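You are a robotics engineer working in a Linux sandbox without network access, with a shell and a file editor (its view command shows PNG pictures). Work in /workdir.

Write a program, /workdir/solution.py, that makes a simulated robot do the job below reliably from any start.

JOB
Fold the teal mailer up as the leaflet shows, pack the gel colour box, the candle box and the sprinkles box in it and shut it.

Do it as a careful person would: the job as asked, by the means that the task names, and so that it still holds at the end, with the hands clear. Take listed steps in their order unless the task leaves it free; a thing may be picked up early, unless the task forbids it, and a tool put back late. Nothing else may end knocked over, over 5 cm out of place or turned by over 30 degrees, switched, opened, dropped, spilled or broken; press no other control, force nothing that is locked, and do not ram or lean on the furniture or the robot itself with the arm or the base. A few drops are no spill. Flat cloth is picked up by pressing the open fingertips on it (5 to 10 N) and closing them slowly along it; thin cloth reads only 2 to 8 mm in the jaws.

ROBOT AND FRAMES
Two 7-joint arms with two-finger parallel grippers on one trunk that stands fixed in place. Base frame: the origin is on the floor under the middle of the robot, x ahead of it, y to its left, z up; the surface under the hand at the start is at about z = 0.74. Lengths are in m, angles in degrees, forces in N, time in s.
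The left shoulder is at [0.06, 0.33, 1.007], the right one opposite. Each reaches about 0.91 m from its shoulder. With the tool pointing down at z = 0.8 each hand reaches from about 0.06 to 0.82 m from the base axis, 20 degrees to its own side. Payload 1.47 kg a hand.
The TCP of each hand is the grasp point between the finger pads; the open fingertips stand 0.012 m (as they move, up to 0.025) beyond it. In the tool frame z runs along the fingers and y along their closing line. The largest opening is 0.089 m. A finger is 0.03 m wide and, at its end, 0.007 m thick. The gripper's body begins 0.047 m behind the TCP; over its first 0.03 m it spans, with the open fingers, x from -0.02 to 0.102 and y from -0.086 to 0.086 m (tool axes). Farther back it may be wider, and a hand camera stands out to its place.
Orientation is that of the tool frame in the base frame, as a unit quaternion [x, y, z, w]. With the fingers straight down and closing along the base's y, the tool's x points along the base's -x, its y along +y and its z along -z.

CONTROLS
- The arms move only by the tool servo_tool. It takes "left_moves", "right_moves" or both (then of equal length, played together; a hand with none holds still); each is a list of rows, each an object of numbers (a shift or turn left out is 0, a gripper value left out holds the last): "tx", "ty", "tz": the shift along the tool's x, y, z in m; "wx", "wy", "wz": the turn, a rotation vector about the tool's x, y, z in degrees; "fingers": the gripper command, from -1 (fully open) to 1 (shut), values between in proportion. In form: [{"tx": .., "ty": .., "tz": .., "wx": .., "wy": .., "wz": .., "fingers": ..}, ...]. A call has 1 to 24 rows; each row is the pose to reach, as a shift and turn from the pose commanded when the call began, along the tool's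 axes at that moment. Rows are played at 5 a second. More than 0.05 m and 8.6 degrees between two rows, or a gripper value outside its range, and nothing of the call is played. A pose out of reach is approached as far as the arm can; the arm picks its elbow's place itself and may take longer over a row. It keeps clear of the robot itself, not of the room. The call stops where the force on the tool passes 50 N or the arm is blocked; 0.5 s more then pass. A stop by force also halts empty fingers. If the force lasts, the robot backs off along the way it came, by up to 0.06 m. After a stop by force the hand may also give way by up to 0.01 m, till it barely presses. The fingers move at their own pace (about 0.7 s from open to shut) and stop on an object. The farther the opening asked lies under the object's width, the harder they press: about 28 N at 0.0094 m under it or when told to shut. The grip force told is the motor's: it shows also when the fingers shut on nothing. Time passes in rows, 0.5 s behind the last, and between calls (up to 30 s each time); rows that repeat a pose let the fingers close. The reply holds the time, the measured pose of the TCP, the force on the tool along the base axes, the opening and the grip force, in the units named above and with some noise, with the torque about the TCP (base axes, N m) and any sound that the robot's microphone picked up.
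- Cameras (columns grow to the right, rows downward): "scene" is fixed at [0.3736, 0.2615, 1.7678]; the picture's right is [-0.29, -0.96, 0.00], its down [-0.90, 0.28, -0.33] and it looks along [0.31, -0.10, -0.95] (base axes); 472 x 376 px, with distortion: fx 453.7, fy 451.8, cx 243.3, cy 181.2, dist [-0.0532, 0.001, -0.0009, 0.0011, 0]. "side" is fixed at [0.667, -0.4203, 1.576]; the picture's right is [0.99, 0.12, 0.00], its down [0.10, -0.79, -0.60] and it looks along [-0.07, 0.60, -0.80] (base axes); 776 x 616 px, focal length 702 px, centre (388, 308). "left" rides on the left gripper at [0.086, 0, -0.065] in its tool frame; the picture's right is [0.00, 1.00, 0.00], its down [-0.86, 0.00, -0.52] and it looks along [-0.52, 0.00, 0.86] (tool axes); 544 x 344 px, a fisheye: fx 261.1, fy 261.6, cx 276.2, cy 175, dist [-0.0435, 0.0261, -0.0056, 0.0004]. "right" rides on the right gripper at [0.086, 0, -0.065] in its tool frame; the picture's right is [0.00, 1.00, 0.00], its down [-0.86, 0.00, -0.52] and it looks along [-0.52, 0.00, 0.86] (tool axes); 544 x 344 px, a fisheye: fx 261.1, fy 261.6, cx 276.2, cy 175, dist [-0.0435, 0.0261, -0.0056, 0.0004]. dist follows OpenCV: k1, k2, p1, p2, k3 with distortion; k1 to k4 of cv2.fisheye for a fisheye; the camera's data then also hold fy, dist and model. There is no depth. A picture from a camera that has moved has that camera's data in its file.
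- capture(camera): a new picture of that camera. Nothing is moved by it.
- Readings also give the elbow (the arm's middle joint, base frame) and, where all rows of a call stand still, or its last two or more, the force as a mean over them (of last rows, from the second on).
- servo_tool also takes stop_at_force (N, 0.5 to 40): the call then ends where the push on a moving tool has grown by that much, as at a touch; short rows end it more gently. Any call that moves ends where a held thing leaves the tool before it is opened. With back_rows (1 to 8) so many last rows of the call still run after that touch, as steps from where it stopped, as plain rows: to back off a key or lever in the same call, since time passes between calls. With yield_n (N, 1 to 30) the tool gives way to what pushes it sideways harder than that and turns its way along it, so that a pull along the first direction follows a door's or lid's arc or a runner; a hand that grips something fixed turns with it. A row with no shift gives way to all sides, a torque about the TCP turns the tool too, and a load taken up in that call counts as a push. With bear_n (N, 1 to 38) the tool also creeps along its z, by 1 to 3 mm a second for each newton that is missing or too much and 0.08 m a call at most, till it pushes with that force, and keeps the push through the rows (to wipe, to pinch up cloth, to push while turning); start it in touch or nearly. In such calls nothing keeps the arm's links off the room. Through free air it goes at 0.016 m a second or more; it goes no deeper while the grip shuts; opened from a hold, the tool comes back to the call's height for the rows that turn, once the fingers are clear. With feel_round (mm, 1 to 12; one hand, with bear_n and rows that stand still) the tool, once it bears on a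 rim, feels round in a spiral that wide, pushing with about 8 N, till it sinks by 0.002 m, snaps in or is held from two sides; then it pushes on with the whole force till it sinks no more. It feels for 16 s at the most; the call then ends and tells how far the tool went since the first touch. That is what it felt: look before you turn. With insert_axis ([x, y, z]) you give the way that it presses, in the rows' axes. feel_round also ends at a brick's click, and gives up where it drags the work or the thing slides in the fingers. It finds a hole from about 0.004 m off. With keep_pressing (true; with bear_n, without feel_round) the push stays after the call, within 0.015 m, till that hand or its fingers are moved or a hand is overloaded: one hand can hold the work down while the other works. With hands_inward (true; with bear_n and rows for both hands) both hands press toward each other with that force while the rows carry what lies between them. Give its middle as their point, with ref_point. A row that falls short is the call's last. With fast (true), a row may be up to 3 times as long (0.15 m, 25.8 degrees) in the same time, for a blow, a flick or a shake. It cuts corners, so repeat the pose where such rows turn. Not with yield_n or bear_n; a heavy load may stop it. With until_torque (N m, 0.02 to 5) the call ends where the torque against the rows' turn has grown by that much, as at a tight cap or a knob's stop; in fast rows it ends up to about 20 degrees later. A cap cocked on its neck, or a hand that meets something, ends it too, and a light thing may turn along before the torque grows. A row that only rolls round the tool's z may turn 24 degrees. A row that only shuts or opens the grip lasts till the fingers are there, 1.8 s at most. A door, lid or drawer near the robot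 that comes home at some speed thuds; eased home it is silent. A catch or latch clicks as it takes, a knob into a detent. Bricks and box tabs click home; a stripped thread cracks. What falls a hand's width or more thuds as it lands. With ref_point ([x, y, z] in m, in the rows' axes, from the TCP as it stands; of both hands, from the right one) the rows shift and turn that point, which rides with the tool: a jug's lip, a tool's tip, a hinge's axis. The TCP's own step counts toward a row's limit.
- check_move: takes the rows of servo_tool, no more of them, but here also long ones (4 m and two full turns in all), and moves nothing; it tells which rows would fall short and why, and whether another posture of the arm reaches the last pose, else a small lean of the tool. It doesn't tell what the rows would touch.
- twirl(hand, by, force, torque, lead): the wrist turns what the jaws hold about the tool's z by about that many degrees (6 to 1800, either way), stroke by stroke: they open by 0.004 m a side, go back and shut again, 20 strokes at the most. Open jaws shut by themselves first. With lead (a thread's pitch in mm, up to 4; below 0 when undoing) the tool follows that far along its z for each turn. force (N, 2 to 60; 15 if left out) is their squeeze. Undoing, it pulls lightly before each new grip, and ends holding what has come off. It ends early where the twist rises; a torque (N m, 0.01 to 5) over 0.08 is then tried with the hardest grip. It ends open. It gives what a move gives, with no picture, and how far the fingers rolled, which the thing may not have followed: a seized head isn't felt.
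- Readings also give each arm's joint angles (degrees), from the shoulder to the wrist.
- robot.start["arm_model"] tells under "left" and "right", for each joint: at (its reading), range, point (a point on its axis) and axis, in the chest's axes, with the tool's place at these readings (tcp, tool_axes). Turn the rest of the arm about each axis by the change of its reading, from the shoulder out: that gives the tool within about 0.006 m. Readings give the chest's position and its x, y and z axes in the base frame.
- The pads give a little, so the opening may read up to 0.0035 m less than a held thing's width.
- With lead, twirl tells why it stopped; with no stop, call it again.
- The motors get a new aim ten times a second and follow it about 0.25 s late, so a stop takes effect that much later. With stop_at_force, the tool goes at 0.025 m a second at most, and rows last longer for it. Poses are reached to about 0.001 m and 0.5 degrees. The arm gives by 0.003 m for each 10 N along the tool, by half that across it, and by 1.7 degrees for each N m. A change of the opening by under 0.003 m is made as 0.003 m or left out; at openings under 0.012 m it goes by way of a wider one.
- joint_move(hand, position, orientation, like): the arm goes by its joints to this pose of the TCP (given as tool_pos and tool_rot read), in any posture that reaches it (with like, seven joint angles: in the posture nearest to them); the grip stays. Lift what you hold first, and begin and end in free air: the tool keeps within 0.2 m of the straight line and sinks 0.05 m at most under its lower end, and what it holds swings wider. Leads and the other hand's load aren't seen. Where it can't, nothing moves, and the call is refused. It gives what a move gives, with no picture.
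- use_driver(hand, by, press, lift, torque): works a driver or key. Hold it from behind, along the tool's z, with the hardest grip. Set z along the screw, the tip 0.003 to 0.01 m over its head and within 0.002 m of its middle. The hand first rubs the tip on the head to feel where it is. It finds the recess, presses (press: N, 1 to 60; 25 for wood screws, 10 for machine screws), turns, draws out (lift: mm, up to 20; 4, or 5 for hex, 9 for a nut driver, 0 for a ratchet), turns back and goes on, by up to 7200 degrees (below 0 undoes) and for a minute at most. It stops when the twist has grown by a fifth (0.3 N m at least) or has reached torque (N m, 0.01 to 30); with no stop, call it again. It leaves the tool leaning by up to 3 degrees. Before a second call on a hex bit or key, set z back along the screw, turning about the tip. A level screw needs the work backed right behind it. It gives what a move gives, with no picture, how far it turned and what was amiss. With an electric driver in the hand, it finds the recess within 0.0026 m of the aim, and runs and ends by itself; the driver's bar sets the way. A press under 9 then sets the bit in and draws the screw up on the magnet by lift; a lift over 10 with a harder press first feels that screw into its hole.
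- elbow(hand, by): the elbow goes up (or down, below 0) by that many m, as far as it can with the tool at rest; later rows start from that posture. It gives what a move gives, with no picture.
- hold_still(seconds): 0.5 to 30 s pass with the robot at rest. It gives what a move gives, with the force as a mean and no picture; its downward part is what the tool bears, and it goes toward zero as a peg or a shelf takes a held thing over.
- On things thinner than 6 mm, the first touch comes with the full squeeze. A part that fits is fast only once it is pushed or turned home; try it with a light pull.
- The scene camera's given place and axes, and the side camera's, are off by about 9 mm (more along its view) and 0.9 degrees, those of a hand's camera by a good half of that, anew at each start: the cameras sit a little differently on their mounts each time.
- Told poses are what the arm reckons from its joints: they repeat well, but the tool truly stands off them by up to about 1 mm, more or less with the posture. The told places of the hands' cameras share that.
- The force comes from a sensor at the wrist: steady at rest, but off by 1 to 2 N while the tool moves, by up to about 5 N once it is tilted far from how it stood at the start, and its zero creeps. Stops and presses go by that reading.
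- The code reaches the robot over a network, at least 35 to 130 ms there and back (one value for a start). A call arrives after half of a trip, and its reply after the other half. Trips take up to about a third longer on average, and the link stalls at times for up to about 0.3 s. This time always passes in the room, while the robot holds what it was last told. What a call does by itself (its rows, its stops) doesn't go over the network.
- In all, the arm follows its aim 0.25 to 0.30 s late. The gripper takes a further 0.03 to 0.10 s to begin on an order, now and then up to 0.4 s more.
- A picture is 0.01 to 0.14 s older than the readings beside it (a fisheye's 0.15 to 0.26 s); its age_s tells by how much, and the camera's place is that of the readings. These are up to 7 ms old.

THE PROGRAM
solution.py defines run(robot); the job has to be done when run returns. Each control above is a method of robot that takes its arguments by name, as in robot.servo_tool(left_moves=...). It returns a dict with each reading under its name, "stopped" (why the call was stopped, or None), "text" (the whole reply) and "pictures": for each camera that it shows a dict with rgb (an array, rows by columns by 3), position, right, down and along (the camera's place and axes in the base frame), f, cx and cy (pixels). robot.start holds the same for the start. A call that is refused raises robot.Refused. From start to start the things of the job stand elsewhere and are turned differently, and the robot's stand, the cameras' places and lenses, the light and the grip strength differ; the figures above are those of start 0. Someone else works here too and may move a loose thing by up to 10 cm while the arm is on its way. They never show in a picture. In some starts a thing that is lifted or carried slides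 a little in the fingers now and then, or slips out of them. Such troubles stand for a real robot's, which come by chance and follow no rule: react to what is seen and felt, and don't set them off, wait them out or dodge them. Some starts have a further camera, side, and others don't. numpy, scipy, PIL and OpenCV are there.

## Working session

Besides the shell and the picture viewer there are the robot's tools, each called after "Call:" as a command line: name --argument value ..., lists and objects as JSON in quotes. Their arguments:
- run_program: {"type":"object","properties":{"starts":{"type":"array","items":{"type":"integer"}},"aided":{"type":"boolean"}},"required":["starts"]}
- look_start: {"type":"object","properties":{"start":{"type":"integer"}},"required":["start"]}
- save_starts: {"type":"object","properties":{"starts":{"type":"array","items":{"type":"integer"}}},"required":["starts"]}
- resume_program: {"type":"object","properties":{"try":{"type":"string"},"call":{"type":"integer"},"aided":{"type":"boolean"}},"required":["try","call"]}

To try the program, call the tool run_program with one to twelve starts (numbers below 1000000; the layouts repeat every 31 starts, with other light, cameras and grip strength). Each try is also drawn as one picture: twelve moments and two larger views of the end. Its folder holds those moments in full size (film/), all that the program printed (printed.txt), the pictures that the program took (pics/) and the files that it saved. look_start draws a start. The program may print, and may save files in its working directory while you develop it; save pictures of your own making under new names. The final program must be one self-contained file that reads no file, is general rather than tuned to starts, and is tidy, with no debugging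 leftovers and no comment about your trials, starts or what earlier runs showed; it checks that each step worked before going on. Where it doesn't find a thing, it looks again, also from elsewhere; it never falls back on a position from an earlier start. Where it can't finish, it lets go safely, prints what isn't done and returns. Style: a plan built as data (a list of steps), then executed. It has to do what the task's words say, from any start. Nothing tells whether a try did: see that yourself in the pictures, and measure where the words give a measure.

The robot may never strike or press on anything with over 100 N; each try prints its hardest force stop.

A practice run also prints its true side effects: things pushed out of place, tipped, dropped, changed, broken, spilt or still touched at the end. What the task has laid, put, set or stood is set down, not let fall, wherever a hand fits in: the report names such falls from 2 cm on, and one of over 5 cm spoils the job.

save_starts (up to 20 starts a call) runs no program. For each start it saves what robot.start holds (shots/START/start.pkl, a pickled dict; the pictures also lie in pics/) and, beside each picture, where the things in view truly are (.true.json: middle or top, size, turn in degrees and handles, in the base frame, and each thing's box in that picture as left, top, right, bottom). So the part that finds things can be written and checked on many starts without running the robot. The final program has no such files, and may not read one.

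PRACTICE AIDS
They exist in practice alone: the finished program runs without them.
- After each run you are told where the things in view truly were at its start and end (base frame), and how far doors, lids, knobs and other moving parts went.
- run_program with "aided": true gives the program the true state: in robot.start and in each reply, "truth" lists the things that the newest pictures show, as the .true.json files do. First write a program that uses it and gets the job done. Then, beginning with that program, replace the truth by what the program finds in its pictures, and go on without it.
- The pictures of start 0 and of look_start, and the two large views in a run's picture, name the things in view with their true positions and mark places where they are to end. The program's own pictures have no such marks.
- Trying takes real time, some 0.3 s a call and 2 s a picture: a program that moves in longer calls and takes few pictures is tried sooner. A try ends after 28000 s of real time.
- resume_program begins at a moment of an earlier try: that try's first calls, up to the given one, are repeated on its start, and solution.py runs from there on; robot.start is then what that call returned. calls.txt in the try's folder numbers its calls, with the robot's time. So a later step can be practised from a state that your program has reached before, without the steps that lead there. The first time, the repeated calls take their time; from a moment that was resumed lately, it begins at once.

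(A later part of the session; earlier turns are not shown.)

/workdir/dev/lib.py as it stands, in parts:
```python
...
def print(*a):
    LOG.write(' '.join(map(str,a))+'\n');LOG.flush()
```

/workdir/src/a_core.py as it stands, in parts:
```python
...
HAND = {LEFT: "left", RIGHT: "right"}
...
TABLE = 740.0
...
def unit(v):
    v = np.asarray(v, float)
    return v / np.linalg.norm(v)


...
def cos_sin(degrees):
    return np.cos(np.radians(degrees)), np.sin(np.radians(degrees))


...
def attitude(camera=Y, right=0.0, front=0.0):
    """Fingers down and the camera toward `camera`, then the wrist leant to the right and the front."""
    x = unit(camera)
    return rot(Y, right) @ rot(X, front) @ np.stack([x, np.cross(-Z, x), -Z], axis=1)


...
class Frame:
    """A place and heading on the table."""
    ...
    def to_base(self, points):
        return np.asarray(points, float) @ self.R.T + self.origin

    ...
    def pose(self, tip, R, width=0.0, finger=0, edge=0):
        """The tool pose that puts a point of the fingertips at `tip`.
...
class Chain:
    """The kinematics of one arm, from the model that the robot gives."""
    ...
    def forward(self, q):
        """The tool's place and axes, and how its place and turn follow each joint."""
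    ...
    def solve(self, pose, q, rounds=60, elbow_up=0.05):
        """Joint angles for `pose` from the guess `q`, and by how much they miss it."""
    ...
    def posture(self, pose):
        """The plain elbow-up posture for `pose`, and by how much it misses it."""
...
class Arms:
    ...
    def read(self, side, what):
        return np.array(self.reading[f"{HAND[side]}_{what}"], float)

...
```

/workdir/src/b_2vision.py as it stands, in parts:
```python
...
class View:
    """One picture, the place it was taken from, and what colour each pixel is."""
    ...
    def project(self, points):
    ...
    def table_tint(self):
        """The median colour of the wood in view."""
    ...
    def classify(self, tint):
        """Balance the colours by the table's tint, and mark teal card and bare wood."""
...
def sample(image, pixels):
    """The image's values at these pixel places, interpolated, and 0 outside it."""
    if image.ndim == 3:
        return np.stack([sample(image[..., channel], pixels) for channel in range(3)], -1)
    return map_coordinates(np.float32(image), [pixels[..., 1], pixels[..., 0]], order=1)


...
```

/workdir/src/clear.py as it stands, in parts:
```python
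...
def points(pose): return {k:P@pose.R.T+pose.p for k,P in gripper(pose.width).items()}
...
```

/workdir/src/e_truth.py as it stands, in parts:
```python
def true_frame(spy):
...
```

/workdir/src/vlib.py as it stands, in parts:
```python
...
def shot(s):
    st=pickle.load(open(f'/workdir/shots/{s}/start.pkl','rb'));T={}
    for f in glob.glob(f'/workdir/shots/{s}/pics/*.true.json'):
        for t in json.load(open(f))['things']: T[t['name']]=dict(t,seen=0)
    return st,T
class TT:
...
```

```bash
cd /workdir/src; for s in 7 9 24 11 3 19; do echo "--- $s"; ./lg 046_start$s 45 75 | grep -A12 'lift_tail:6' | cut -c1-120; done; ./lg 046_start1 19 50 200
```

```text
--- 7
#47 t56 lift_tail:6 m450,249,767/-90/8 lfe=3 liw=36 lwt=8 rlw=3 low=0 bw=0 L 0,0,0 R 1,-1,0
#51 t61 hold:4 m450,249,765/-90/8 lfe=4 fw=0 L 0,0,0 R 1,-1,-1
#52 t63 bear_down:2 m452,249,752/-89/9 bw=5 fw=9 l=3 rlw=7 lfe=0 L -1,-3,24 R 0,-1,-1
#56 t67 kink_front:4 m411,251,803/-88/68 bw=8 fw=68 l=5 rlw=4 L -4,0,22 R 1,0,0
#57 t70 kink_front:5 m444,252,775/-88/30 bw=2 fw=30 l=2 rlw=2 L -3,-1,23 R 1,-1,0
#58 t72 kink_front:6 m441,252,776/-88/29 L 0,0,0 R 1,-1,0
#59 t74 kink_front:7 m442,257,756/-89/11 L 0,-1,0 R 1,-1,0
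#63 t77 hold:4 m441,257,756/-89/11 L 0,0,0 R 1,-1,0
#64 t79 bear_down:2 m443,257,741/-89/0 bw=14 l=8 rlw=13 L -3,-8,44 R 1,-2,-2
#65 t80 bear_down:7 m443,258,742/-89/0 rlw=12 L 1,4,13 R 1,-1,-1
#66 t82 bear_down:7 m443,258,741/-89/0 l=9 L -3,-6,41 R 1,-1,-1
#67 t83 bear_down:7 m442,258,742/-89/0 rlw=11 L 1,3,16 R 1,-1,-1
#68 t84 bear_down:7 m442,258,741/-89/0 L -1,-4,36 R 1,-1,-1
--- 9
#49 t61 lift_tail:6 m455,264,762/-90/9 bw=2 lfe=4 liw=38 lwt=7 rlw=3 low=0 L 0,0,-1 R 0,0,-1
#53 t65 hold:4 m455,265,762/-90/9 L 0,0,0 R -1,0,0
#54 t67 bear_down:2 m455,265,761/-89/11 lfe=0 L 0,-4,24 R -1,1,-1
#58 t71 kink_front:4 m410,267,822/-88/62 bw=13 fw=18 l=7 rfe=2 rlw=6 L 0,-13,29 R 0,2,0
#59 t73 kink_front:5 m444,267,785/-88/28 bw=2 fw=6 l=2 rlw=2 L 0,-8,25 R -1,0,0
#60 t75 kink_front:6 m441,267,786/-89/25 lfe=4 rfe=0 L 0,0,0 R 0,0,0
#61 t76 kink_front:7 m444,269,758/-88/11 lfe=0 L 0,0,0 R 0,1,-1
#65 t79 hold:4 m444,270,758/-88/11 L 0,0,0 R 0,1,0
#66 t82 bear_down:2 m445,271,741/-87/0 bw=15 fw=5 l=9 rlw=14 L -1,-1,29 R 0,0,-2
#70 t84 raise_back:5 m444,273,745/-87/3 bw=25 l=6 rlw=11 L -2,-2,11 R -1,1,0 stopped in row 3 (left hand): the force on 
--- 24
#47 t59 lift_tail:6 m485,243,766/-90/8 lfe=3 liw=36 lwt=7 rlw=3 low=0 L 0,0,0 R -1,1,-2
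#51 t63 hold:4 m485,243,765/-90/8 lfe=4 L 0,0,0 R 0,0,-2
#52 t65 bear_down:2 m487,243,752/-89/9 bw=5 fw=9 l=3 rlw=7 lfe=0 L -2,-2,22 R 0,0,-2
#56 t68 kink_front:4 m446,244,804/-88/68 bw=8 fw=68 l=5 rlw=4 L -3,0,21 R 0,1,-1
#57 t71 kink_front:5 m479,245,776/-88/31 bw=2 fw=30 l=2 rlw=2 L -3,0,20 R 0,0,-2
#58 t73 kink_front:6 m476,246,776/-88/30 L 0,0,0 R 0,0,-2
#59 t74 kink_front:7 m477,250,756/-89/11 L 0,0,0 R -1,1,-1
#63 t77 hold:4 m476,251,756/-89/11 L 0,0,0 R 0,1,-2
#64 t79 bear_down:2 m478,251,742/-89/0 bw=14 l=9 rlw=13 L 4,1,20 R 0,0,-4
#65 t80 bear_down:7 m478,251,741/-89/0 L 1,0,29 R 0,0,-3
#69 t84 raise_back:5 m477,252,741/-89/0 bw=95 l=8 rlw=4 L 0,-1,29 R 0,2,0
#70 t85 raise_back:6 bw=121 l=4 tf=-7 L 1,1,28 R 1,5,0
#71 t87 raise_back:7 m476,253,741/-89/0 bw=117 l=2 rlw=0 tf=0 L 1,-1,3 R -1,2,0 stopped in row 7 (left hand): the force 
--- 11
#49 t64 lift_tail:6 m487,242,767/-90/8 lfe=3 liw=40 lwt=3 rlw=3 low=0 bw=0 L -1,0,0 R -1,1,-1
#53 t69 hold:4 m487,243,765/-90/8 lfe=4 fw=0 L 0,0,0 R -1,1,-1
#54 t71 bear_down:2 m489,243,752/-89/9 bw=5 fw=9 l=2 rlw=7 lfe=0 L 0,0,18 R 0,0,-1
#58 t75 kink_front:4 m447,244,804/-87/69 bw=8 fw=68 l=5 rlw=4 L -2,2,17 R -1,2,0
#59 t78 kink_front:5 m480,246,776/-87/31 bw=2 fw=30 l=2 rlw=2 L -1,2,17 R -1,1,0
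#60 t79 kink_front:6 m478,246,776/-88/30 L 0,0,0 R -1,1,-1
#61 t81 kink_front:7 m478,251,756/-89/11 L 0,0,0 R -1,1,0
#65 t84 hold:4 m477,252,756/-89/11 L 0,0,-1 R -1,1,-1
#66 t86 bear_down:2 m478,252,742/-89/0 bw=14 l=8 rlw=13 L 2,2,19 R 0,0,-2
#67 t87 bear_down:7 m478,252,741/-89/0 L 2,-1,26 R -1,1,-2
#71 t90 raise_back:5 m478,254,741/-88/0 bw=95 rlw=5 L 0,-1,28 R -1,1,-1
#72 t92 raise_back:6 bw=121 l=4 rlw=6 tf=-7 L 0,0,27 R 1,4,2
#73 t94 raise_back:7 m478,256,741/-87/0 bw=117 rlw=2 l=0 tf=0 L -1,0,28 R -1,2,1
--- 3
#47 t61 lift_tail:6 m451,159,767/-90/8 lfe=3 liw=37 lwt=5 rlw=3 low=0 bw=0 L 0,0,0 R 0,0,0
#51 t65 hold:4 m450,159,765/-90/8 lfe=4 L 0,0,0 R 0,0,0
#52 t67 bear_down:2 m452,160,752/-89/9 bw=5 fw=9 l=3 rlw=7 lfe=0 L -2,-1,19 R 0,-1,-1
#56 t72 kink_front:4 m411,161,804/-87/69 bw=8 fw=69 l=5 rlw=4 L -4,1,18 R 1,1,1
#57 t74 kink_front:5 m444,163,776/-87/31 bw=2 fw=31 l=2 rlw=2 L -4,1,20 R 0,0,0
#58 t76 kink_front:6 m441,163,776/-88/30 fw=30 L 0,0,0 R 0,0,0
#59 t78 kink_front:7 m444,166,756/-89/12 L 0,0,0 R 0,0,0
#63 t80 hold:4 m443,167,756/-89/12 L 0,-1,0 R 0,-1,0
#64 t82 bear_down:2 m445,167,742/-89/0 bw=15 l=8 rlw=14 L 1,2,17 R 1,-1,-2
#65 t84 bear_down:7 m445,167,741/-89/0 l=9 L 0,0,28 R 1,-1,-1
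#69 t87 raise_back:5 m445,168,741/-88/0 bw=96 l=8 rlw=5 L -1,0,29 R 0,1,1
#70 t88 raise_back:6 bw=121 l=5 rlw=4 tf=-4 L 0,1,29 R 2,3,1
#71 t91 raise_back:7 bw=116 rlw=2 l=0 tf=0 L -1,0,28 R 0,1,2
--- 19
#47 t64 lift_tail:6 m485,144,767/-90/9 lfe=3 liw=37 lwt=6 rlw=3 low=0 bw=0 L 1,0,0 R 0,1,1
#51 t68 hold:4 m485,144,766/-90/9 lfe=4 L 0,0,0 R 0,0,1
#52 t70 bear_down:2 m486,144,752/-89/9 bw=5 fw=9 l=3 rlw=7 lfe=0 L -1,-1,20 R 0,0,0
#56 t74 kink_front:4 m445,146,804/-88/68 bw=8 fw=68 l=5 rlw=4 L -2,0,20 R 0,1,1
#57 t76 kink_front:5 m478,147,776/-88/31 bw=2 fw=30 l=2 rlw=2 L -2,0,20 R 0,1,1
#58 t78 kink_front:6 m476,147,776/-89/30 L 0,0,0 R 0,1,1
#59 t80 kink_front:7 m476,152,756/-90/11 L 0,0,0 R 0,1,1
#63 t82 hold:4 m475,153,756/-90/11 L 2,0,-1 R 0,0,1
#64 t84 bear_down:2 m477,153,742/-90/0 bw=15 l=9 rlw=12 L 2,2,17 R 1,0,-1
#65 t85 bear_down:7 m477,153,741/-90/0 L 2,-1,25 R 1,0,0
#69 t88 raise_back:5 m477,154,741/-89/0 bw=95 l=8 rlw=4 L 1,0,28 R 0,1,1
#70 t90 raise_back:6 bw=121 l=6 rlw=3 tf=-2 L 1,-1,28 R 1,2,1
#71 t92 raise_back:7 m477,155,741/-89/0 bw=114 rlw=0 l=0 tf=0 L 0,-2,30 R 0,2,1
#19 t20 J make_handle:5 L 0,0,0 R 0,0,0
#20 t24 hold:4 L 0,0,0 R -1,1,-1
#21 t26 bear_down:2 L 0,0,0 R 1,2,6
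#22 t28 bear_down:7 L 0,0,0 R -1,0,12
#23 t29 bear_down:7 L 0,0,0 R 1,1,13
#24 t30 bear_down:7 L 0,0,0 R 0,0,16
#25 t31 pry_side:8 L 0,0,0 R -1,-1,17
#26 t32 pry_side:11 L 0,0,0 R -1,0,17
#27 t33 pry_side:11 L -2,2,3 R -1,-1,18
#28 t35 pry_side:15 L -5,-1,2 R -1,0,17
#29 t36 pry_side:15 L -7,-2,2 R -1,0,17
#30 t37 pry_side:18 m587,176,742/-6/0 liw=4 low=3 lwt=4 L 0,0,0 R 0,0,0 stopped in row 3 (left hand): the held thing left the tool; the commanded pose is now the measured one
#31 t38 pry_side:18 m587,176,741/-6/0 lwt=0 liw=0 low=0 L 0,0,0 R 0,1,1
#32 t40 pry_side:19 L 0,0,0 R 0,1,2
#33 t41 pry_side:20 L 0,0,0 R 0,0,2
#37 t44 take_handle:6 L 0,0,0 R 0,1,1
#38 t45 take_handle:7 L 0,0,0 R 0,1,2
width 0.0 23.2
#39 t49 drag:1 m587,176,742/-6/0 L 0,0,0 R 0,0,0
#43 t53 slide:2 L 0,0,0 R 0,0,0
#47 t57 lift_tail:2 L 0,0,0 R 0,0,-1 right hand out of reach, approached as far as the arm can: row 7 (row 7: the arm is stretched; short by 0.014 m and 3.0 degrees)
```

```bash
cd /workdir/src; cat dv; python3 - <<'E'
import pickle,numpy as np
np.set_printoptions(precision=1,suppress=True,linewidth=200)
for s,a,b in ((9,65,71),(24,64,72),(7,63,68),(11,66,73)):
    D=pickle.load(open(f'/workdir/runs/046_start{s}/data.pkl','rb'))
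    print(s)
    for i,d in enumerate(D):
        if a<=d[0]<=b:
            r=d[2];aim=D[min(i+1,len(D)-1)][3][-1][0]
            print(d[0],d[1],np.array(r['left_tool_pos'])*1000,aim-np.array(r['left_tool_pos'])*1000,r['left_force'],r['left_ft_torque'],r['left_joint angles'],r['left_grip_width'])
            if r['stopped']: print(r['text'][:600])
E
```

```text
#!/usr/bin/env python3
# usage: dv run hand from to : measured minus aim
import sys,pickle,numpy as np
from scipy.spatial.transform import Rotation as R
np.set_printoptions(precision=1,suppress=True)
D=pickle.load(open(f'/workdir/runs/{sys.argv[1]}/data.pkl','rb'));h=sys.argv[2];s=-1 if h=='left' else 1
for d,n in zip(D,D[1:]):
    if int(sys.argv[3])<=d[0]<=int(sys.argv[4]) and h+'_tool_pos' in d[2]:
        p,Q,w=n[3][s];print(d[0],d[1],np.array(d[2][h+'_tool_pos'])*1000-p,(R.from_quat(d[2][h+'_tool_rot'])*R.from_matrix(Q).inv()).as_rotvec(degrees=True),np.array(d[2][h+'_force']),np.array(d[2][h+'_ft_torque'])*10)
9
65 hold:4 [403.3 221.2 786.9] [ 1.7 -1.1  0.4] [0.3, 0.0, -0.3] [0.01, 0.02, -0.01] [-43.7, -4.5, 64.1, 168.9, 0.8, -9.4, -66.8] 0.0
66 bear_down:2 [405.5 220.1 766.4] [-5.2  1.5 -9.2] [-1.0, 0.7, 29.0] [0.4, -0.14, 0.02] [-98.5, -15.9, 107.9, 164.9, -44.4, -19.8, -28.2] 0.0
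70 raise_back:5 [406.6 221.2 768.5] [0. 0. 0.] [-2.3, 1.6, 10.9] [0.24, -0.14, 0.08] [-96.2, -15.5, 105.9, 164.9, -44.0, -18.8, -28.4] 0.0
clock: 83.6
left_tool_pos: [0.4066, 0.2212, 0.7685]
left_tool_rot: [0.709, -0.674, 0.17, -0.118]
left_force: [-2.3, 1.6, 10.9]
left_ft_torque: [0.24, -0.14, 0.08]
left_grip_width: 0.0
left_grasp_force: 22.2
left_joint angles: [-96.2, -15.5, 105.9, 164.9, -44.0, -18.8, -28.4]
left_elbow: [0.1199, 0.2441, 1.2851]
right_tool_pos: [0.6655, 0.1425, 0.8261]
right_tool_rot: [0.795, 0.019, -0.012, -0.607]
right_force: [0.9, 0.9, 0.3]
right_ft_torque: [-0.15, 0.07, 0.06]
right_grip_width: 0.0
right_grasp_force: 22.5
right_joint angles: [3.3, 71.5, 39.5, 64.9, 54.9, 45.3, -30.1]
right_elbow: [0.348, -0.Traceback (most recent call last):
  File "<stdin>", line 9, in <module>
KeyError: 'left_tool_pos'
```

View /workdir/runs/046_start9/film.png

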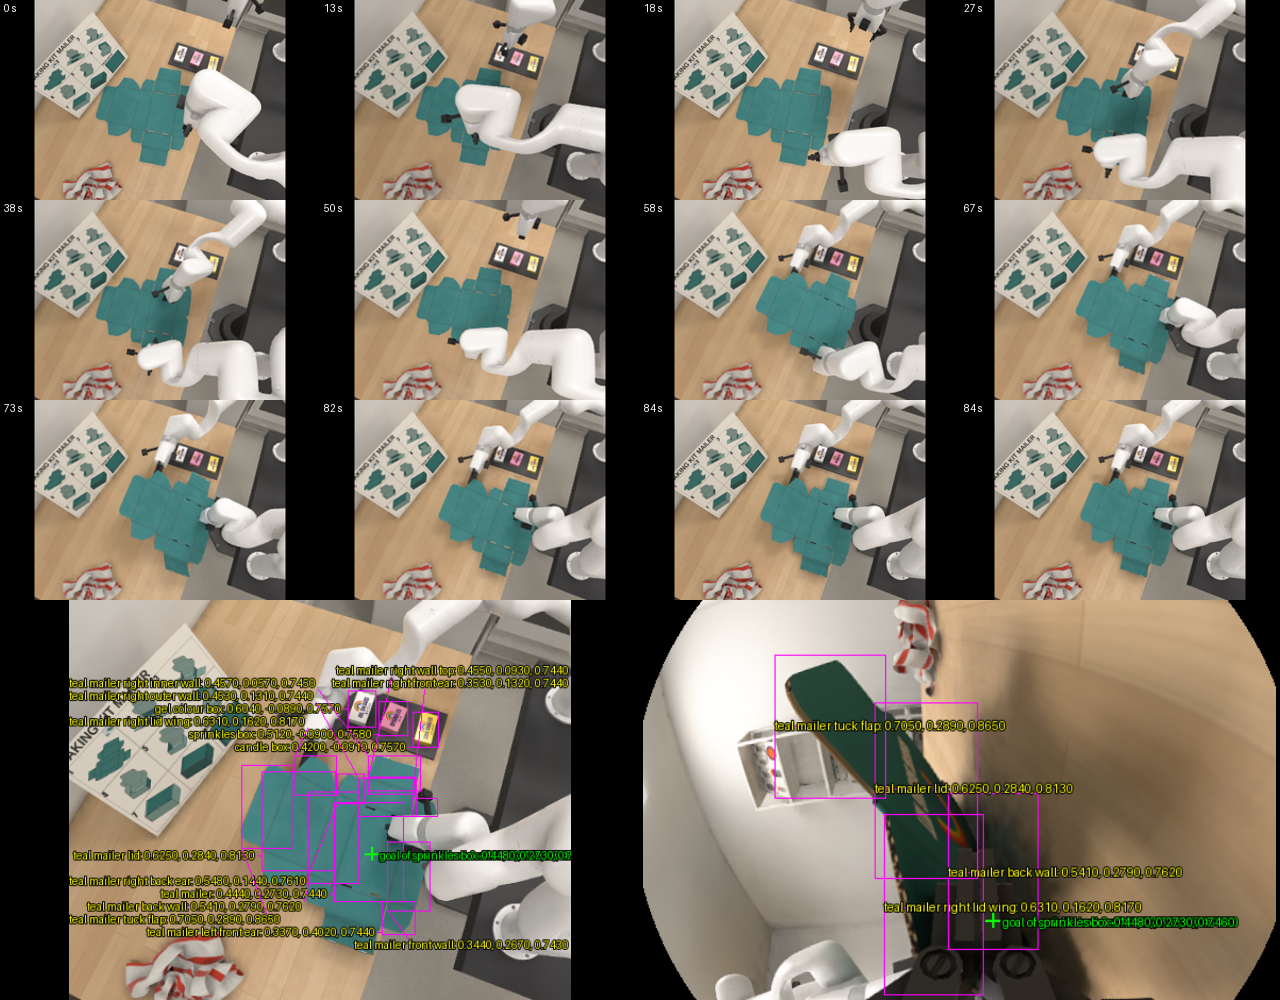

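```bash
cd /workdir/src; cat jl; for s in 24 7 11 3 19 0; do echo -- $s; ./jl 046_start$s left 60 92 | awk 'NR%2==0' | head -8; done
```

```text
#!/usr/bin/env python3
import sys,pickle,numpy as np
D=pickle.load(open(f'/workdir/runs/{sys.argv[1]}/data.pkl','rb'));h=sys.argv[2];old=None
for d in D:
    if int(sys.argv[3])<=d[0]<=int(sys.argv[4]) and h+'_joint angles' in d[2]:
        q=np.array(d[2][h+'_joint angles'])
        if old is None or abs(q-old).max()>6: print(d[0],d[1],*q.round().astype(int),'|',*(np.array(d[2][h+'_elbow'])*1000).astype(int));old=q
        for l in d[2]['text'].split('\n'):
            if 'reach' in l: print(l)
-- 24
64 bear_down:2 15 12 -7 143 -118 -3 39 | 169 307 1283
-- 7
64 bear_down:2 -104 -9 123 167 -14 -16 -53 | 121 268 1292
-- 11
65 hold:4 26 5 -19 154 -69 -3 -11 | 133 313 1295
81 raise_front:3 44 -36 -38 165 -29 48 -56 | -17 447 1269
89 raise_front:9 53 -15 -49 155 -19 36 -67 | 67 386 1299
92 raise_front:12 50 -29 -44 155 -26 49 -60 | 19 436 1282
-- 3
64 bear_down:2 8 10 16 147 -94 8 28 | 160 301 1286
86 raise_front:7 32 -14 -4 171 -2 22 -56 | 45 343 1304
88 raise_front:10 29 -2 -10 149 0 32 -68 | 101 316 1300
-- 19
64 bear_down:2 29 14 -5 143 -84 4 19 | 167 276 1279
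86 raise_front:7 37 -7 -9 164 -3 23 -58 | 77 327 1304
88 raise_front:10 33 5 -13 141 2 34 -70 | 129 299 1294
-- 0
65 hold:4 2 -3 12 170 5 -10 -78 | 96 318 1302
80 raise_front:3 5 -42 -8 174 -8 48 -82 | -97 352 1258
89 raise_front:9 7 -19 -12 164 -7 34 -84 | 17 345 1301
92 raise_front:12 6 -31 -11 164 -8 47 -83 | -46 351 1283
```

```bash
cd /workdir/src; cat > sw <<'E'
#!/usr/bin/env python3
# big joint changes for small tool moves
import sys,pickle,numpy as np
from scipy.spatial.transform import Rotation as R
for run in sys.argv[1:]:
    D=[d for d in pickle.load(open(f'/workdir/runs/{run}/data.pkl','rb')) if 'left_joint angles' in d[2]];print(run)
    for a,b in zip(D,D[1:]):
        for h in('left','right'):
            q0,q1=np.array(a[2][h+'_joint angles']),np.array(b[2][h+'_joint angles'])
            dp=np.linalg.norm(np.subtract(a[2][h+'_tool_pos'],b[2][h+'_tool_pos']))*1000;dr=np.degrees((R.from_quat(a[2][h+'_tool_rot']).inv()*R.from_quat(b[2][h+'_tool_rot'])).magnitude())
            if abs(q1-q0).max()>10+0.5*dp+2*dr and 'turn_hand' not in b[1]: print(' ',b[0],b[1],h[0],*np.int32(q0),'->',*np.int32(q1),'| %d %d F%d'%(dp,dr,np.linalg.norm(b[2][h+'_force'])))
E
chmod +x sw; ./sw 046_start{0,7,9,19,3,11,24}; ./dv 046_start24 left 63 72; ./jl 046_start24 left 63 73
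```

```text
046_start0
  212 let_go:2 l -2 17 17 142 61 -13 -50 -> 33 -6 -36 155 -38 3 34 | 84 0 F0
046_start7
  64 bear_down:2 l -47 -4 68 168 -5 -8 -61 -> -103 -9 122 167 -14 -15 -52 | 20 1 F44
046_start9
  66 bear_down:2 l -43 -4 64 168 0 -9 -66 -> -98 -15 107 164 -44 -19 -28 | 20 1 F29
046_start19
  172 roll_side:1 r 8 38 40 133 26 -39 26 -> 38 56 28 71 121 -59 -80 | 20 42 F8
046_start3
  209 let_go:2 l 42 19 -18 142 49 -7 -23 -> 118 15 -95 151 37 7 -10 | 84 0 F0
046_start11
  66 bear_down:2 l 25 4 -18 154 -68 -3 -11 -> 16 12 -8 142 -118 -3 39 | 22 0 F18
  214 let_go:2 l 22 19 0 142 54 -12 -33 -> 117 15 -94 152 47 4 -20 | 84 0 F0
046_start24
  64 bear_down:2 l 15 5 -8 153 -74 -2 -6 -> 15 11 -6 143 -117 -2 38 | 21 1 F19
63 hold:4 [ 1.6 -0.4  0.4] [-0.  -0.1  0.2] [-0.1  0.3 -0.5] [-0.3 -0.4  0. ]
64 bear_down:2 [ 5.8 -2.6  9.3] [-0.1 -1.3 -0.1] [ 1.3 -3.7 19.5] [ 2.2 -2.2 -0.2]
65 bear_down:7 [ 6.3 -1.2 11.8] [ 0.  -1.6 -0. ] [-0.4 -0.8 28.9] [ 3.6 -2.4 -0.1]
69 raise_back:5 [ 6.4 -0.7 11.8] [ 0.1 -1.7  0. ] [-0.5 -0.2 28.7] [ 4.  -2.7  0.1]
70 raise_back:6 [ 6.4 -0.7 11.8] [ 0.1 -1.7  0. ] [ 0.8 -0.9 27.6] [ 3.8 -2.4 -0.4]
71 raise_back:7 [0. 0. 0.] [ 0. -0. -0.] [-0.7 -1.1  2.9] [0.7 0.1 0.2]
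63 hold:4 15 5 -8 153 -74 -2 -6 | 137 317 1294
64 bear_down:2 15 12 -7 143 -118 -3 39 | 169 307 1283
```

```bash
cd /workdir/src; ./lg 046_start19 160 181 140; echo; for s in 3 11; do grep -A100 '^== 24' ../runs/046_start$s/log.txt | grep -v '^  ' | sed 's/ gel=[^ ]*//; s/ can=[^ ]*//; s/ spr=[^ ]*//; s/  */ /g' | cut -c1-130 | head -64; done
```

```text
#160 t290 slide:2 m534,154,742/-103/0 rbe=90 L 1,0,0 R 0,0,0
#161 t291 bear_down:2 m534,154,741/-103/0 bw=89 fw=88 L 1,-1,11 R 0,0,0
#162 t292 bear_down:7 L 0,-2,17 R 0,0,0
#166 t295 raise_side:7 L 0,-2,17 R 0,1,0
#167 t297 raise_side:7 fw=89 riw=60 row=7 rwt=12 L 0,-2,18 R 4,1,2
#168 t298 raise_side:7 riw=63 row=35 rwt=14 L 0,1,14 R 4,1,3
#169 t300 raise_side:7 riw=41 row=72 rwt=8 L 0,1,13 R 1,0,0
#170 t303 raise_side:7 rfe=90 riw=49 row=90 rwt=9 L 0,-1,15 R 1,1,3
#171 t304 raise_side:8 riw=70 rwt=14 L 1,1,15 R 0,2,3
#172 t307 roll_side:1 riw=128 rwt=43 L 0,1,13 R -2,0,8
#173 t308 roll_side:6 riw=123 rwt=55 L 0,0,15 R 3,-2,14
#174 t310 roll_side:8 riw=116 rwt=63 L 0,0,14 R -3,1,17
#175 t312 roll_side:8 rwt=64 L 0,0,14 R -3,2,25
#176 t313 roll_side:8 riw=115 rwt=65 L 0,0,15 R -7,4,29
#177 t314 roll_side:8 riw=109 rwt=71 L 0,0,14 R -7,4,34
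#178 t315 roll_side:8 riw=100 rwt=80 L 0,0,14 R -12,7,36

== 24 pinch lid after call 282
#286 t478 pinch_lid:3 L 1,-1,-1 R 1,0,1
width 2.9 25.3
== 25 flap after call 286
#287 t480 turn_hand:4 m482,123,741/-90/0 bw=90 L -1,0,0 R 1,0,1
#288 t486 J turn_hand:5 L 0,-1,0 R 1,0,1
#292 t490 fold_flap:8 L 0,-1,0 R 0,0,1
#293 t493 fold_flap:9 m481,123,741/-90/0 tf=138 L 1,0,0 R 1,-2,4
#294 t499 W fold_flap:10 L 0,-1,0 R 0,-1,4
#295 t502 fold_flap:11 m482,122,741/-90/0 tf=81 L 0,0,0 R 0,-1,1
== 26 wing after call 295
#299 t505 fold_wing:9 m482,123,742/-90/0 L 0,0,0 R 1,-1,1
#300 t508 fold_wing:10 rlw=156 L -2,0,0 R 2,-2,1
#301 t511 W fold_wing:11 rlw=157 L -1,0,0 R 1,-2,0
#302 t513 fold_wing:12 m482,122,742/-90/0 rlw=90 L 0,0,0 R 1,-1,1
== 27 hold after call 302
#303 t516 turn_hand:4 m482,123,741/-90/0 rlw=89 L 0,-1,0 R 0,-1,1
#304 t522 J turn_hand:5 L 0,-1,0 R 0,-1,1
#305 t524 hold_beside_wing:3 L 0,-1,0 R 1,-1,1
#306 t525 clamp:2 L 0,-1,0 R 0,-1,1
#310 t529 clamp:6 m481,122,742/-90/0 riw=102 L 0,-1,0 R 0,-1,1
width 9.6 28.1
#311 t531 let_go:2 riw=103 L 0,-1,0 R 1,-1,1
== 28 wing after call 311
#315 t534 fold_wing:9 L 1,-1,0 R 0,-1,1
#316 t537 fold_wing:10 m483,121,742/-91/0 llw=150 l=-3 L 0,-2,0 R 2,0,1
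#317 t540 W fold_wing:11 m483,121,741/-91/0 L 0,-1,0 R 1,1,1
#318 t543 fold_wing:12 m482,122,742/-90/0 llw=86 L 0,0,0 R 1,-1,1
== 29 shut after call 318
#319 t546 turn_hand:4 l=0 L 0,0,0 R 1,-1,1
#320 t549 J turn_hand:5 L 0,0,0 R 0,-1,1
#324 t552 shut:3 rwt=77 L 0,0,0 R 1,-1,1
#325 t555 let_go:2 m482,122,741/-90/0 rwt=76 L 0,-1,0 R 1,-1,1
#326 t556 shut:7 L 0,0,0 R 0,0,1
#327 t558 turn_hand:4 L 0,0,0 R 1,-1,1
#328 t561 J turn_hand:5 L 0,0,0 R 1,-1,1
#329 t562 shut:9 l=-2 tf=92 L -1,-1,4 R 1,-1,1
#330 t565 shut:10 m488,122,741/-91/0 liw=99 llw=88 l=54 tf=81 L -1,0,2 R 1,-1,1
== 30 tuck after call 330
#334 t569 tuck:6 bw=91 l=52 tf=80 L 0,0,2 R 1,-1,1
#338 t573 tuck:8 m487,122,741/-91/0 L 1,1,2 R 1,0,1
#339 t575 tuck:10 m484,122,741/-90/0 l=44 tf=107 L 1,6,11 R 0,-5,-4
#340 t576 tuck:10 m483,122,741/-89/0 l=47 tf=108 L 1,7,14 R -1,-5,-5
#341 t576 tuck:10 l=51 tf=106 L 1,5,18 R 1,-5,-6
#342 t577 tuck:10 l=54 tf=103 L 0,5,22 R 0,-5,-8
#343 t578 tuck:10 l=55 tf=102 L -1,4,28 R 1,-5,1
#344 t582 tuck:11 m486,121,741/-77/0 fw=89 llw=89 l=73 tf=57 L 1,0,2 R 1,-1,1
#345 t583 tuck:12 l=82 L 1,1,2 R 1,-1,1
#346 t585 bear_down:2 fw=91 l=87 tf=53 L 0,0,17 R 1,-1,1
#347 t587 tuck:14 m481,123,741/-77/0 llw=88 l=51 tf=57 L 0,0,0 R 0,-1,1
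#348 t590 turn_hand:4 L 0,0,0 R 1,-1,1
#349 t593 J turn_hand:5 L 0,0,0 R 1,-1,1
== 24 pinch lid after call 286
#290 t470 pinch_lid:3 m479,135,741/-90/0 L -1,1,0 R 0,-1,0
width 2.9 24.7
== 25 flap after call 290
#291 t472 turn_hand:4 m479,136,742/-90/0 bw=90 L -1,1,0 R 0,-1,1
#292 t478 J turn_hand:5 L -1,0,-1 R 0,0,0
#296 t482 fold_flap:8 m479,136,741/-90/0 L -1,0,0 R -1,0,1
#297 t485 fold_flap:9 m478,136,741/-90/0 riw=101 tf=139 L 0,1,0 R -1,-2,4
#298 t491 W fold_flap:10 L -1,1,-1 R -1,-2,4
#299 t493 fold_flap:11 m479,135,741/-90/0 tf=82 L -1,0,0 R -1,-1,1
== 26 wing after call 299
#303 t497 fold_wing:9 L -1,0,-1 R -1,0,0
#304 t501 fold_wing:10 m479,136,742/-90/0 rlw=157 L -3,1,0 R 0,-1,1
#305 t505 W fold_wing:11 L -2,1,-1 R 0,-1,0
#306 t506 fold_wing:12 m479,135,742/-90/0 rlw=90 L -1,1,0 R -1,0,0
== 27 hold after call 306
#307 t509 turn_hand:4 m479,135,741/-90/0 L -1,1,-1 R 0,-1,1
#308 t515 J turn_hand:5 m479,135,742/-90/0 L -1,1,-1 R 0,-1,1
#309 t517 hold_beside_wing:3 m479,135,741/-90/0 L -1,1,-1 R -1,-1,1
#310 t519 clamp:2 fw=90 L -1,1,-1 R -1,-1,1
#314 t523 clamp:6 m479,135,742/-90/0 riw=102 rwt=78 L 1,0,0 R -3,-1,0
width 9.6 27.6
#315 t525 let_go:2 m480,134,741/-90/0 L -2,0,0 R 0,-1,1
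== 28 wing after call 315
#319 t527 fold_wing:9 m480,134,742/-90/0 L -1,0,-1 R -1,-1,0
#320 t531 fold_wing:10 m481,133,742/-91/0 llw=152 lwt=81 l=-3 L -2,-1,-1 R 1,0,1
#321 t535 W fold_wing:11 m481,133,741/-91/0 L -2,0,-1 R 1,0,1
#322 t536 fold_wing:12 m480,134,742/-91/0 llw=88 L -1,0,0 R -1,-1,1
== 29 shut after call 322
#323 t539 turn_hand:4 m480,134,742/-90/0 l=0 L -1,1,0 R 0,-2,1
#324 t543 J turn_hand:5 L -1,1,0 R 0,-1,1
#328 t546 shut:3 m479,134,742/-90/0 L -1,1,-1 R -1,-1,1
#329 t549 let_go:2 m480,134,741/-90/0 rwt=77 L -1,1,0 R -1,-1,1
#330 t550 shut:7 L -1,1,0 R -1,-1,1
#331 t552 turn_hand:4 L -1,0,0 R 0,-1,1
#332 t555 J turn_hand:5 L -1,1,0 R -1,0,0
#333 t556 shut:9 tf=90 L -1,0,2 R -1,0,0
#334 t559 shut:10 m484,133,741/-91/0 bw=91 l=54 tf=82 L 0,0,2 R -1,0,1
== 30 tuck after call 334
#338 t562 tuck:6 l=53 tf=81 L -1,1,2 R -1,-1,0
#342 t566 tuck:8 m483,133,741/-90/0 L 0,1,2 R -1,0,0
#343 t568 tuck:10 m482,133,741/-90/0 l=46 tf=110 L 0,6,10 R -3,-4,-4
#344 t568 tuck:10 l=49 tf=111 L 0,7,12 R -3,-4,-5
#345 t569 tuck:10 l=52 tf=110 L 0,6,16 R -2,-3,-7
#346 t570 tuck:10 l=56 tf=106 L -1,6,20 R -3,-4,-8
#347 t571 tuck:10 fw=89 L -2,4,26 R -1,-3,1
#348 t574 tuck:11 m483,133,741/-81/0 llw=89 l=72 tf=66 L -1,1,2 R -1,0,1
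#349 t575 tuck:12 l=80 L -1,2,2 R -1,-1,0
#350 t577 bear_down:2 fw=91 l=86 tf=59 L -1,0,15 R -1,-1,1
#351 t579 tuck:14 m482,133,741/-81/0 llw=88 l=50 tf=66 L -1,1,0 R -1,0,0
#352 t582 turn_hand:4 L -1,1,0 R -1,0,0
#353 t585 J turn_hand:5 L -1,1,0 R -1,0,1
```

```bash
cd /workdir/src; cat > /tmp/k.py <<'E'
exec(open('vlib.py').read())
A=[];B=[];O=[];S=[]
for s in (0,7,9,1,19,3,11,24):
    st,T=shot(s);D=[d for d in pickle.load(open(f'/workdir/runs/046_start{s}/data.pkl','rb'))]
    for side,h in HAND.items():
        ch=Chain(st,h)
        for d,n in zip(D,D[1:]):
            r=d[2]
            if h+'_force' not in r or r['stopped']: continue
            F=np.array(r[h+'_force'])
            if np.linalg.norm(F)<9 or not d[1].startswith(('bear','roll')): continue
            p,R,Jv,Jw=ch.forward(np.array(r[h+'_joint angles']))
            tau=Jv.T@F/1000+Jw.T@np.cross(R[:,2]*.024,F)
            A.append(Jv/1000*tau);B.append(np.array(r[h+'_tool_pos'])*1000-n[3][side][0]);S.append(s)
            o=unit((p-ch.points[0])*[1,1,0]);O.append((0.45*np.eye(3)+0.18*(np.outer(o,Z)+np.outer(Z,o)))@F)
A=np.array(A);B=np.array(B);O=np.array(O);S=np.array(S)
from scipy.optimize import nnls
c=nnls(A.reshape(-1,7),B.ravel())[0];np.set_printoptions(precision=2);print(len(B),c,(A@c-B).std(0),(A@c-B).mean(0),np.abs(A@c-B).max(0),'old',(O-B).std(0),np.abs(O-B).max(0))
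for s in set(S): print(s,((A@c)[S==s]*B[S==s]).sum()/((A@c)[S==s]**2).sum())
E
python3 /tmp/k.py
```

```text
166 [0.   1.86 1.35 0.46 0.   1.84 0.  ] [1.39 1.05 2.02] [ 0.55  0.39 -1.27] [5.57 3.01 5.66] old [1.28 0.97 3.3 ] [ 4.21  3.82 11.09]
0 0.9069943950627959
1 0.8991076789105144
3 1.1534957209585799
7 1.084778651451196
9 1.037582420041822
11 1.043564933682445
19 0.9551744561784777
24 1.0452513889659723
```

```bash
cd /workdir/src; sed -i 's|A.append(Jv/1000\*tau)|A.append(np.c_[Jv/1000*tau,R[:,2]*(R[:,2]@F),F-R[:,2]*(R[:,2]@F),Jv/1000*np.tanh(tau)])|; s/reshape(-1,7)/reshape(-1,16)/' /tmp/k.py; python3 /tmp/k.py; ./dv 046_start7 left 63 69; ./dv 046_start19 right 170 178
```

```text
166 [      0.         0.85       1.5        0.97       0.         0.53       0.         0.19       0.05       0.         3.22       0.         0.22       0.         0.   3114977.82] [1.18 0.86 1.17] [-0.06  0.14 -0.09] [4.39 3.48 3.87] old [1.28 0.97 3.3 ] [ 4.21  3.82 11.09]
0 0.9281143135714083
1 1.0312383044793079
3 1.0412381928972971
7 0.946683508719067
9 1.0801558196419954
11 1.0162844890380218
19 1.0360296271411085
24 1.0482582527236752
63 hold:4 [-0.1 -0.2 -0.9] [-0.   0.4 -0. ] [ 0.2 -0.1  0.2] [0.3 0.5 0.2]
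64 bear_down:2 [ 6.  -2.1  9.2] [-0.  -0.6  0.1] [-7.9  2.6 44. ] [ 6.1 -1.1  1.2]
65 bear_down:7 [ 6.2 -2.2  3.8] [-0.1 -0.7 -0.1] [ 4.5 -0.5 13.3] [ 1.7 -2.3 -0.3]
66 bear_down:7 [ 6.9 -2.9  8.8] [ 0.  -0.8  0.1] [-5.6  2.5 40.9] [ 6.1 -1.3  0.8]
67 bear_down:7 [ 5.7 -2.6  4.1] [-0.2 -0.6 -0.1] [ 2.8 -1.2 15.7] [ 1.8 -1.5 -0.3]
68 bear_down:7 [ 6.5 -2.8  8.2] [-0.1 -0.8 -0. ] [-3.6  0.6 35.6] [ 4.5 -1.3  0.4]
170 raise_side:7 [-0.3 -1.   1. ] [-0.3 -0.2  0.1] [ 1.  -0.8  2.7] [1.  1.1 1. ]
171 raise_side:8 [-0.2 -1.6 -0.1] [0.  0.  0.1] [ 1.8 -0.5  2.8] [0.2 2.1 0.7]
172 roll_side:1 [-0.2  2.   4.6] [ 0.3 -0.3  0.1] [0.8 2.3 8.4] [ 1.   1.3 -0.9]
173 roll_side:6 [-0.6  0.2  7.9] [ 0.2 -0.4 -0.2] [-2.4 -2.5 13.7] [-0.9  1.3 -0.7]
174 roll_side:8 [ 1.1  2.3 11.4] [0.3 0.1 0.2] [ 1.3  2.6 17.5] [-0.5  2.2 -1.5]
175 roll_side:8 [ 2.4  3.3 15.9] [ 0.5  0.1 -0. ] [ 2.9  2.3 25.5] [-0.5  7.3 -0.2]
176 roll_side:8 [ 3.4  4.3 19.3] [0.6 0.1 0. ] [ 5.4  5.5 29. ] [-1.5  8.2 -1.3]
177 roll_side:8 [ 4.5  5.2 22.3] [ 0.5 -0.  -0.1] [ 5.5  6.2 34. ] [-2.3  9.2 -1.9]
178 roll_side:8 [ 5.5  6.1 25. ] [ 0.7 -0.  -0.3] [ 9.8  9.6 35.9] [-3.3 10.1 -2.8]
```

```bash
cd /workdir/src; sed -i 's|,Jv/1000\*np.tanh(tau)\]|,F/np.linalg.norm(F)]|; s/reshape(-1,16)/reshape(-1,10)/; s|+Jw.T@np.cross(R\[:,2\]\*.024,F)||' /tmp/k.py; python3 /tmp/k.py | head -1; python3 - <<'E'
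exec(open('/workdir/src/vlib.py').read())
for s in range(31):
    st,T=shot(s);f=true_frame(TT(T))
    v=View('scene',st['pictures']['scene']);v.classify(v.table_tint())
    g=np.stack(np.meshgrid(np.arange(150,500,2),np.arange(-400,700,5),[TABLE],indexing='ij'),-1)[:,:,0]
    w=sample(v.wood,v.project(g)).mean(1);e=150+2*np.argmax(w>0.5*np.percentile(w,85))
    b=T['black slate board'];c,sn=np.abs(cos_sin(b['yaw']))
    print(s,'edge',e,'m',*np.int32(f.origin[:2]),int(f.yaw),'board',*np.int32(np.array(b['centre'][:2])*1000),int(b['yaw']),'ymax',int(b['centre'][1]*1000+140*c+75*sn),'pry x',int(f.to_base([-256,0,0])[0]-e))
E
```

```text
166 [      0.         1.01       1.48       1.11       0.         0.67 1535969.66       0.13       0.         1.87] [1.15 0.85 1.16] [-0.14  0.12 -0.05] [4.62 3.39 3.78] old [1.28 0.97 3.3 ] [ 4.21  3.82 11.09]
0 edge 352 m 576 278 -98 board 584 -77 -102 ymax 25 pry x 261
1 edge 348 m 584 175 -6 board 574 -150 169 ymax 1 pry x -17
2 edge 278 m 521 129 -67 board 457 -316 -14 ymax -162 pry x 146
3 edge 150 m 445 159 -66 board 477 -272 -163 ymax -116 pry x 193
4 edge 234 m 445 205 -100 board 465 -204 -94 ymax -119 pry x 259
5 edge 248 m 455 206 -70 board 459 -162 101 ymax -61 pry x 121
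6 edge 242 m 468 140 -73 board 486 -212 99 ymax -116 pry x 155
7 edge 254 m 448 254 -72 board 467 -126 -78 ymax -23 pry x 119
8 edge 312 m 562 147 -19 board 513 -248 84 ymax -158 pry x 8
9 edge 356 m 577 257 -79 board 512 -90 -89 ymax -12 pry x 173
10 edge 280 m 487 76 -71 board 516 -291 -90 ymax -216 pry x 124
11 edge 294 m 521 248 -60 board 471 -175 -177 ymax -31 pry x 103
12 edge 318 m 563 178 -16 board 563 -169 -70 ymax -50 pry x 0
13 edge 350 m 536 194 -70 board 570 -224 127 ymax -79 pry x 102
14 edge 310 m 506 130 -86 board 501 -310 146 ymax -151 pry x 181
15 edge 368 m 560 254 -84 board 600 -173 83 ymax -81 pry x 165
16 edge 336 m 564 217 -91 board 547 -169 -67 ymax -45 pry x 232
17 edge 226 m 484 204 -60 board 453 -217 -127 ymax -72 pry x 132Traceback (most recent call last):
  File "<stdin>", line 7, in <module>
KeyError: 'black slate board'
```

```bash
cd /workdir/src; python3 - <<'E'
exec(open('/workdir/src/vlib.py').read())
st,T=shot(14);L=Chain(st,'left');Rr=Chain(st,'right')
for g in ((445,257,-90),(470,257,-90),(485,297,-90),(485,290,-102),(475,150,-90),(445,165,-90)):
    f=Frame(*g);print(g,'R',np.int32(Rr.posture(f.pose([114,225,50],attitude(right=75)))[0]),round(Rr.posture(f.pose([114,225,50],attitude(right=75)))[1],1))
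    print('   ',*['%s J4=%d J5=%d J6=%d |'%(a,*L.solve(f.pose([50,-32,5],attitude(X,right=a[0],front=a[1])),L.posture(f.pose([50,-32,5],attitude(X,right=a[0])))[0],elbow_up=.3)[0][3:6]) for a in ((-5,22),(-5,8),(-20,15),(-25,22))])
E
sed -n 1,84p clear.py | cut -c1-200 | head -60
```

```text
(445, 257, -90) R [ 22  65   0  65  93  63 -39] 0.0
    (-5, 22) J4=166 J5=25 J6=-14 | (-5, 8) J4=157 J5=10 J6=10 | (-20, 15) J4=154 J5=90 J6=12 | (-25, 22) J4=154 J5=118 J6=16 |
(470, 257, -90) R [ 21  72   0  55  90  64 -34] 0.0
    (-5, 22) J4=161 J5=24 J6=-12 | (-5, 8) J4=152 J5=10 J6=12 | (-20, 15) J4=150 J5=85 J6=12 | (-25, 22) J4=150 J5=114 J6=16 |
(485, 297, -90) R [ 24  85   0  32  87  62 -23] 0.0
    (-5, 22) J4=162 J5=0 J6=-12 | (-5, 8) J4=151 J5=13 J6=13 | (-20, 15) J4=149 J5=78 J6=16 | (-25, 22) J4=150 J5=104 J6=19 |
(485, 290, -102) R [ 23  59   0  77 106  54 -47] 0.0
    (-5, 22) J4=149 J5=102 J6=0 | (-5, 8) J4=152 J5=19 J6=14 | (-20, 15) J4=150 J5=68 J6=21 | (-25, 22) J4=151 J5=88 J6=25 |
(475, 150, -90) R [ 11  65   0  66  86  71 -40] 0.0
    (-5, 22) J4=143 J5=-78 J6=4 | (-5, 8) J4=142 J5=0 J6=14 | (-20, 15) J4=142 J5=89 J6=6 | (-25, 22) J4=139 J5=132 J6=8 |
(445, 165, -90) R [ 13  60   0  76  89  70 -44] 0.0
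    (-5, 22) J4=147 J5=-87 J6=4 | (-5, 8) J4=149 J5=0 J6=12 | (-20, 15) J4=146 J5=99 J6=5 | (-25, 22) J4=145 J5=138 J6=10 |
"""Offline clearance check of the gripper against the mailer's panels (design tool)."""
exec(open('/workdir/src/a_core.py').read());exec(open('/workdir/src/b_1model.py').read())
np.set_printoptions(precision=1,suppress=True,linewidth=200)
F0=Frame(0,0,0);F0.origin[2]=0
at=F0.pose
def _box(x,y,z,h=5):
    g=[np.linspace(a,b,max(2,int(abs(b-a)/h)+1)) for a,b in (x,y,z)]
    P=np.stack(np.meshgrid(*g),-1).reshape(-1,3)
    on=np.zeros(len(P),bool)
    for i,(a,b) in enumerate((x,y,z)): on|=(P[:,i]==a)|(P[:,i]==b)
    return P[on]
def gripper(w):
    t=tip_reach(w);T=tip_reach(0);h=w/2;G={}
    both=lambda P:np.r_[P,P*[1,-1,1]]
    G['tip']=both(_box((-16,16),(h,h+7),(t-12,t),2))
    G['finger']=both(np.r_[_box((-16,16),(h,h+7),(t-45,t-12),3),_box((-8,8),(h,h+14),(t-62,t-12),3)])
    k=55+(88-55)*w/89
    G['knuckle']=both(np.concatenate([_box((-14,14),(y-8,y),(z-4,z+4),4) for y,z in zip(np.linspace(h+22,k,7),np.linspace(t-45,T-70,7))]+[_box((-14,14),(20,k),(T-90,T-67))]))
    G['body']=_box((-22,35),(-52,52),(T-154,T-77))
    G['backbox']=_box((-58,-22),(-25,25),(T-154,T-112))
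    G['camera']=np.r_[_box((77,117),(-22,22),(T-130,T-95)),np.concatenate([_box((x-6,x+6),(-12,12),(T-d-5,T-d+5)) for x,d in zip(np.linspace(40,90,6),np.linspace(154,128,6))])]
    a=np.linspace(0,2*np.pi,40);G['wrist']=np.concatenate([np.c_[42*np.cos(a),42*np.sin(a),0*a+T-d] for d in range(154,330,8)])
    return G
def points(pose): return {k:P@pose.R.T+pose.p for k,P in gripper(pose.width).items()}
def poly_dist(P,O):
    A=O;B=np.roll(O,-1,0);D=B-A
    t=np.clip(((P[:,None]-A)*D).sum(-1)/(D*D).sum(-1),0,1);d=np.linalg.norm(P[:,None]-A-t[...,None]*D,axis=-1).min(1)
    cr=((A[:,1]>P[:,1:2])!=(B[:,1]>P[:,1:2]))&(P[:,:1]<A[:,0]+(P[:,1:2]-A[:,1])*D[:,0]/np.where(D[:,1]==0,1e-9,D[:,1]))
    return np.where(cr.sum(1)%2==1,0,d)
def nm(n): return n if isinstance(n,str) else n[0]+''.join({-1:'-',1:'+'}[v] for v in n[1:])
def clearance(pose,angles,other=None,limit=14):
    out={};G=points(pose);pl=folded(angles);pl.pop(None)
    for part,P in G.items():
        if P[:,2].min()<limit: out[part,'table']=P[:,2].min()
        for name,(R,t) in pl.items():
            Q=(P-t)@R;near=np.abs(Q[:,2]-1.5)<limit+2
            if near.any():
                d=np.hypot(poly_dist(Q[near,:2],PANELS[name].outline),Q[near,2]-1.5).min()-1.5
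                if d<limit: out[part,nm(name)]=d
    if other is not None:
        from scipy.spatial import cKDTree
        for p2,Q in points(other).items():
            tr=cKDTree(Q)
            for part,P in G.items():
                d=tr.query(P,distance_upper_bound=40)[0].min()
                if d<35: out[part,'other.'+p2]=d
    return out
def show(label,pose,angles,other=None,limit=14):
    print(label,' '.join('%s/%s=%.0f'%(*k,v) for k,v in sorted(clearance(pose,angles,other,limit).items(),key=lambda kv:kv[1])))
def draw(poses,angles,file='/workdir/v/a.png',views=((-60,30),(0,90),(0,0),(90,0)),size=400,scale=0.75):
    ims=[];pl=folded(angles);pl.pop(None)
    for az,el in views:
        V=rot(X,-(90-el))@rot(Z,-az);im=np.full((size,size,3),255,np.uint8);items=[]
        px=lambda P:np.c_[size/2+scale*((P-[0,0,70])@V.T)[:,0],size/2-scale*((P-[0,0,70])@V.T)[:,1]]
        for name,(R,t) in pl.items():
            O=PANELS[name].outline;P=np.c_[O,0*O[:,0]+1.5]@R.T+t
            cv2.polylines(im,[np.int32(px(P)*16)],True,(110,110,0),1,cv2.LINE_AA,4)
        for pose,col in zip(poses,((0,0,200),(200,0,0),(0,150,0),(120,0,120))):
            for part,P in points(pose).items():
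                for u,v in np.int32(px(P[::3])):
```

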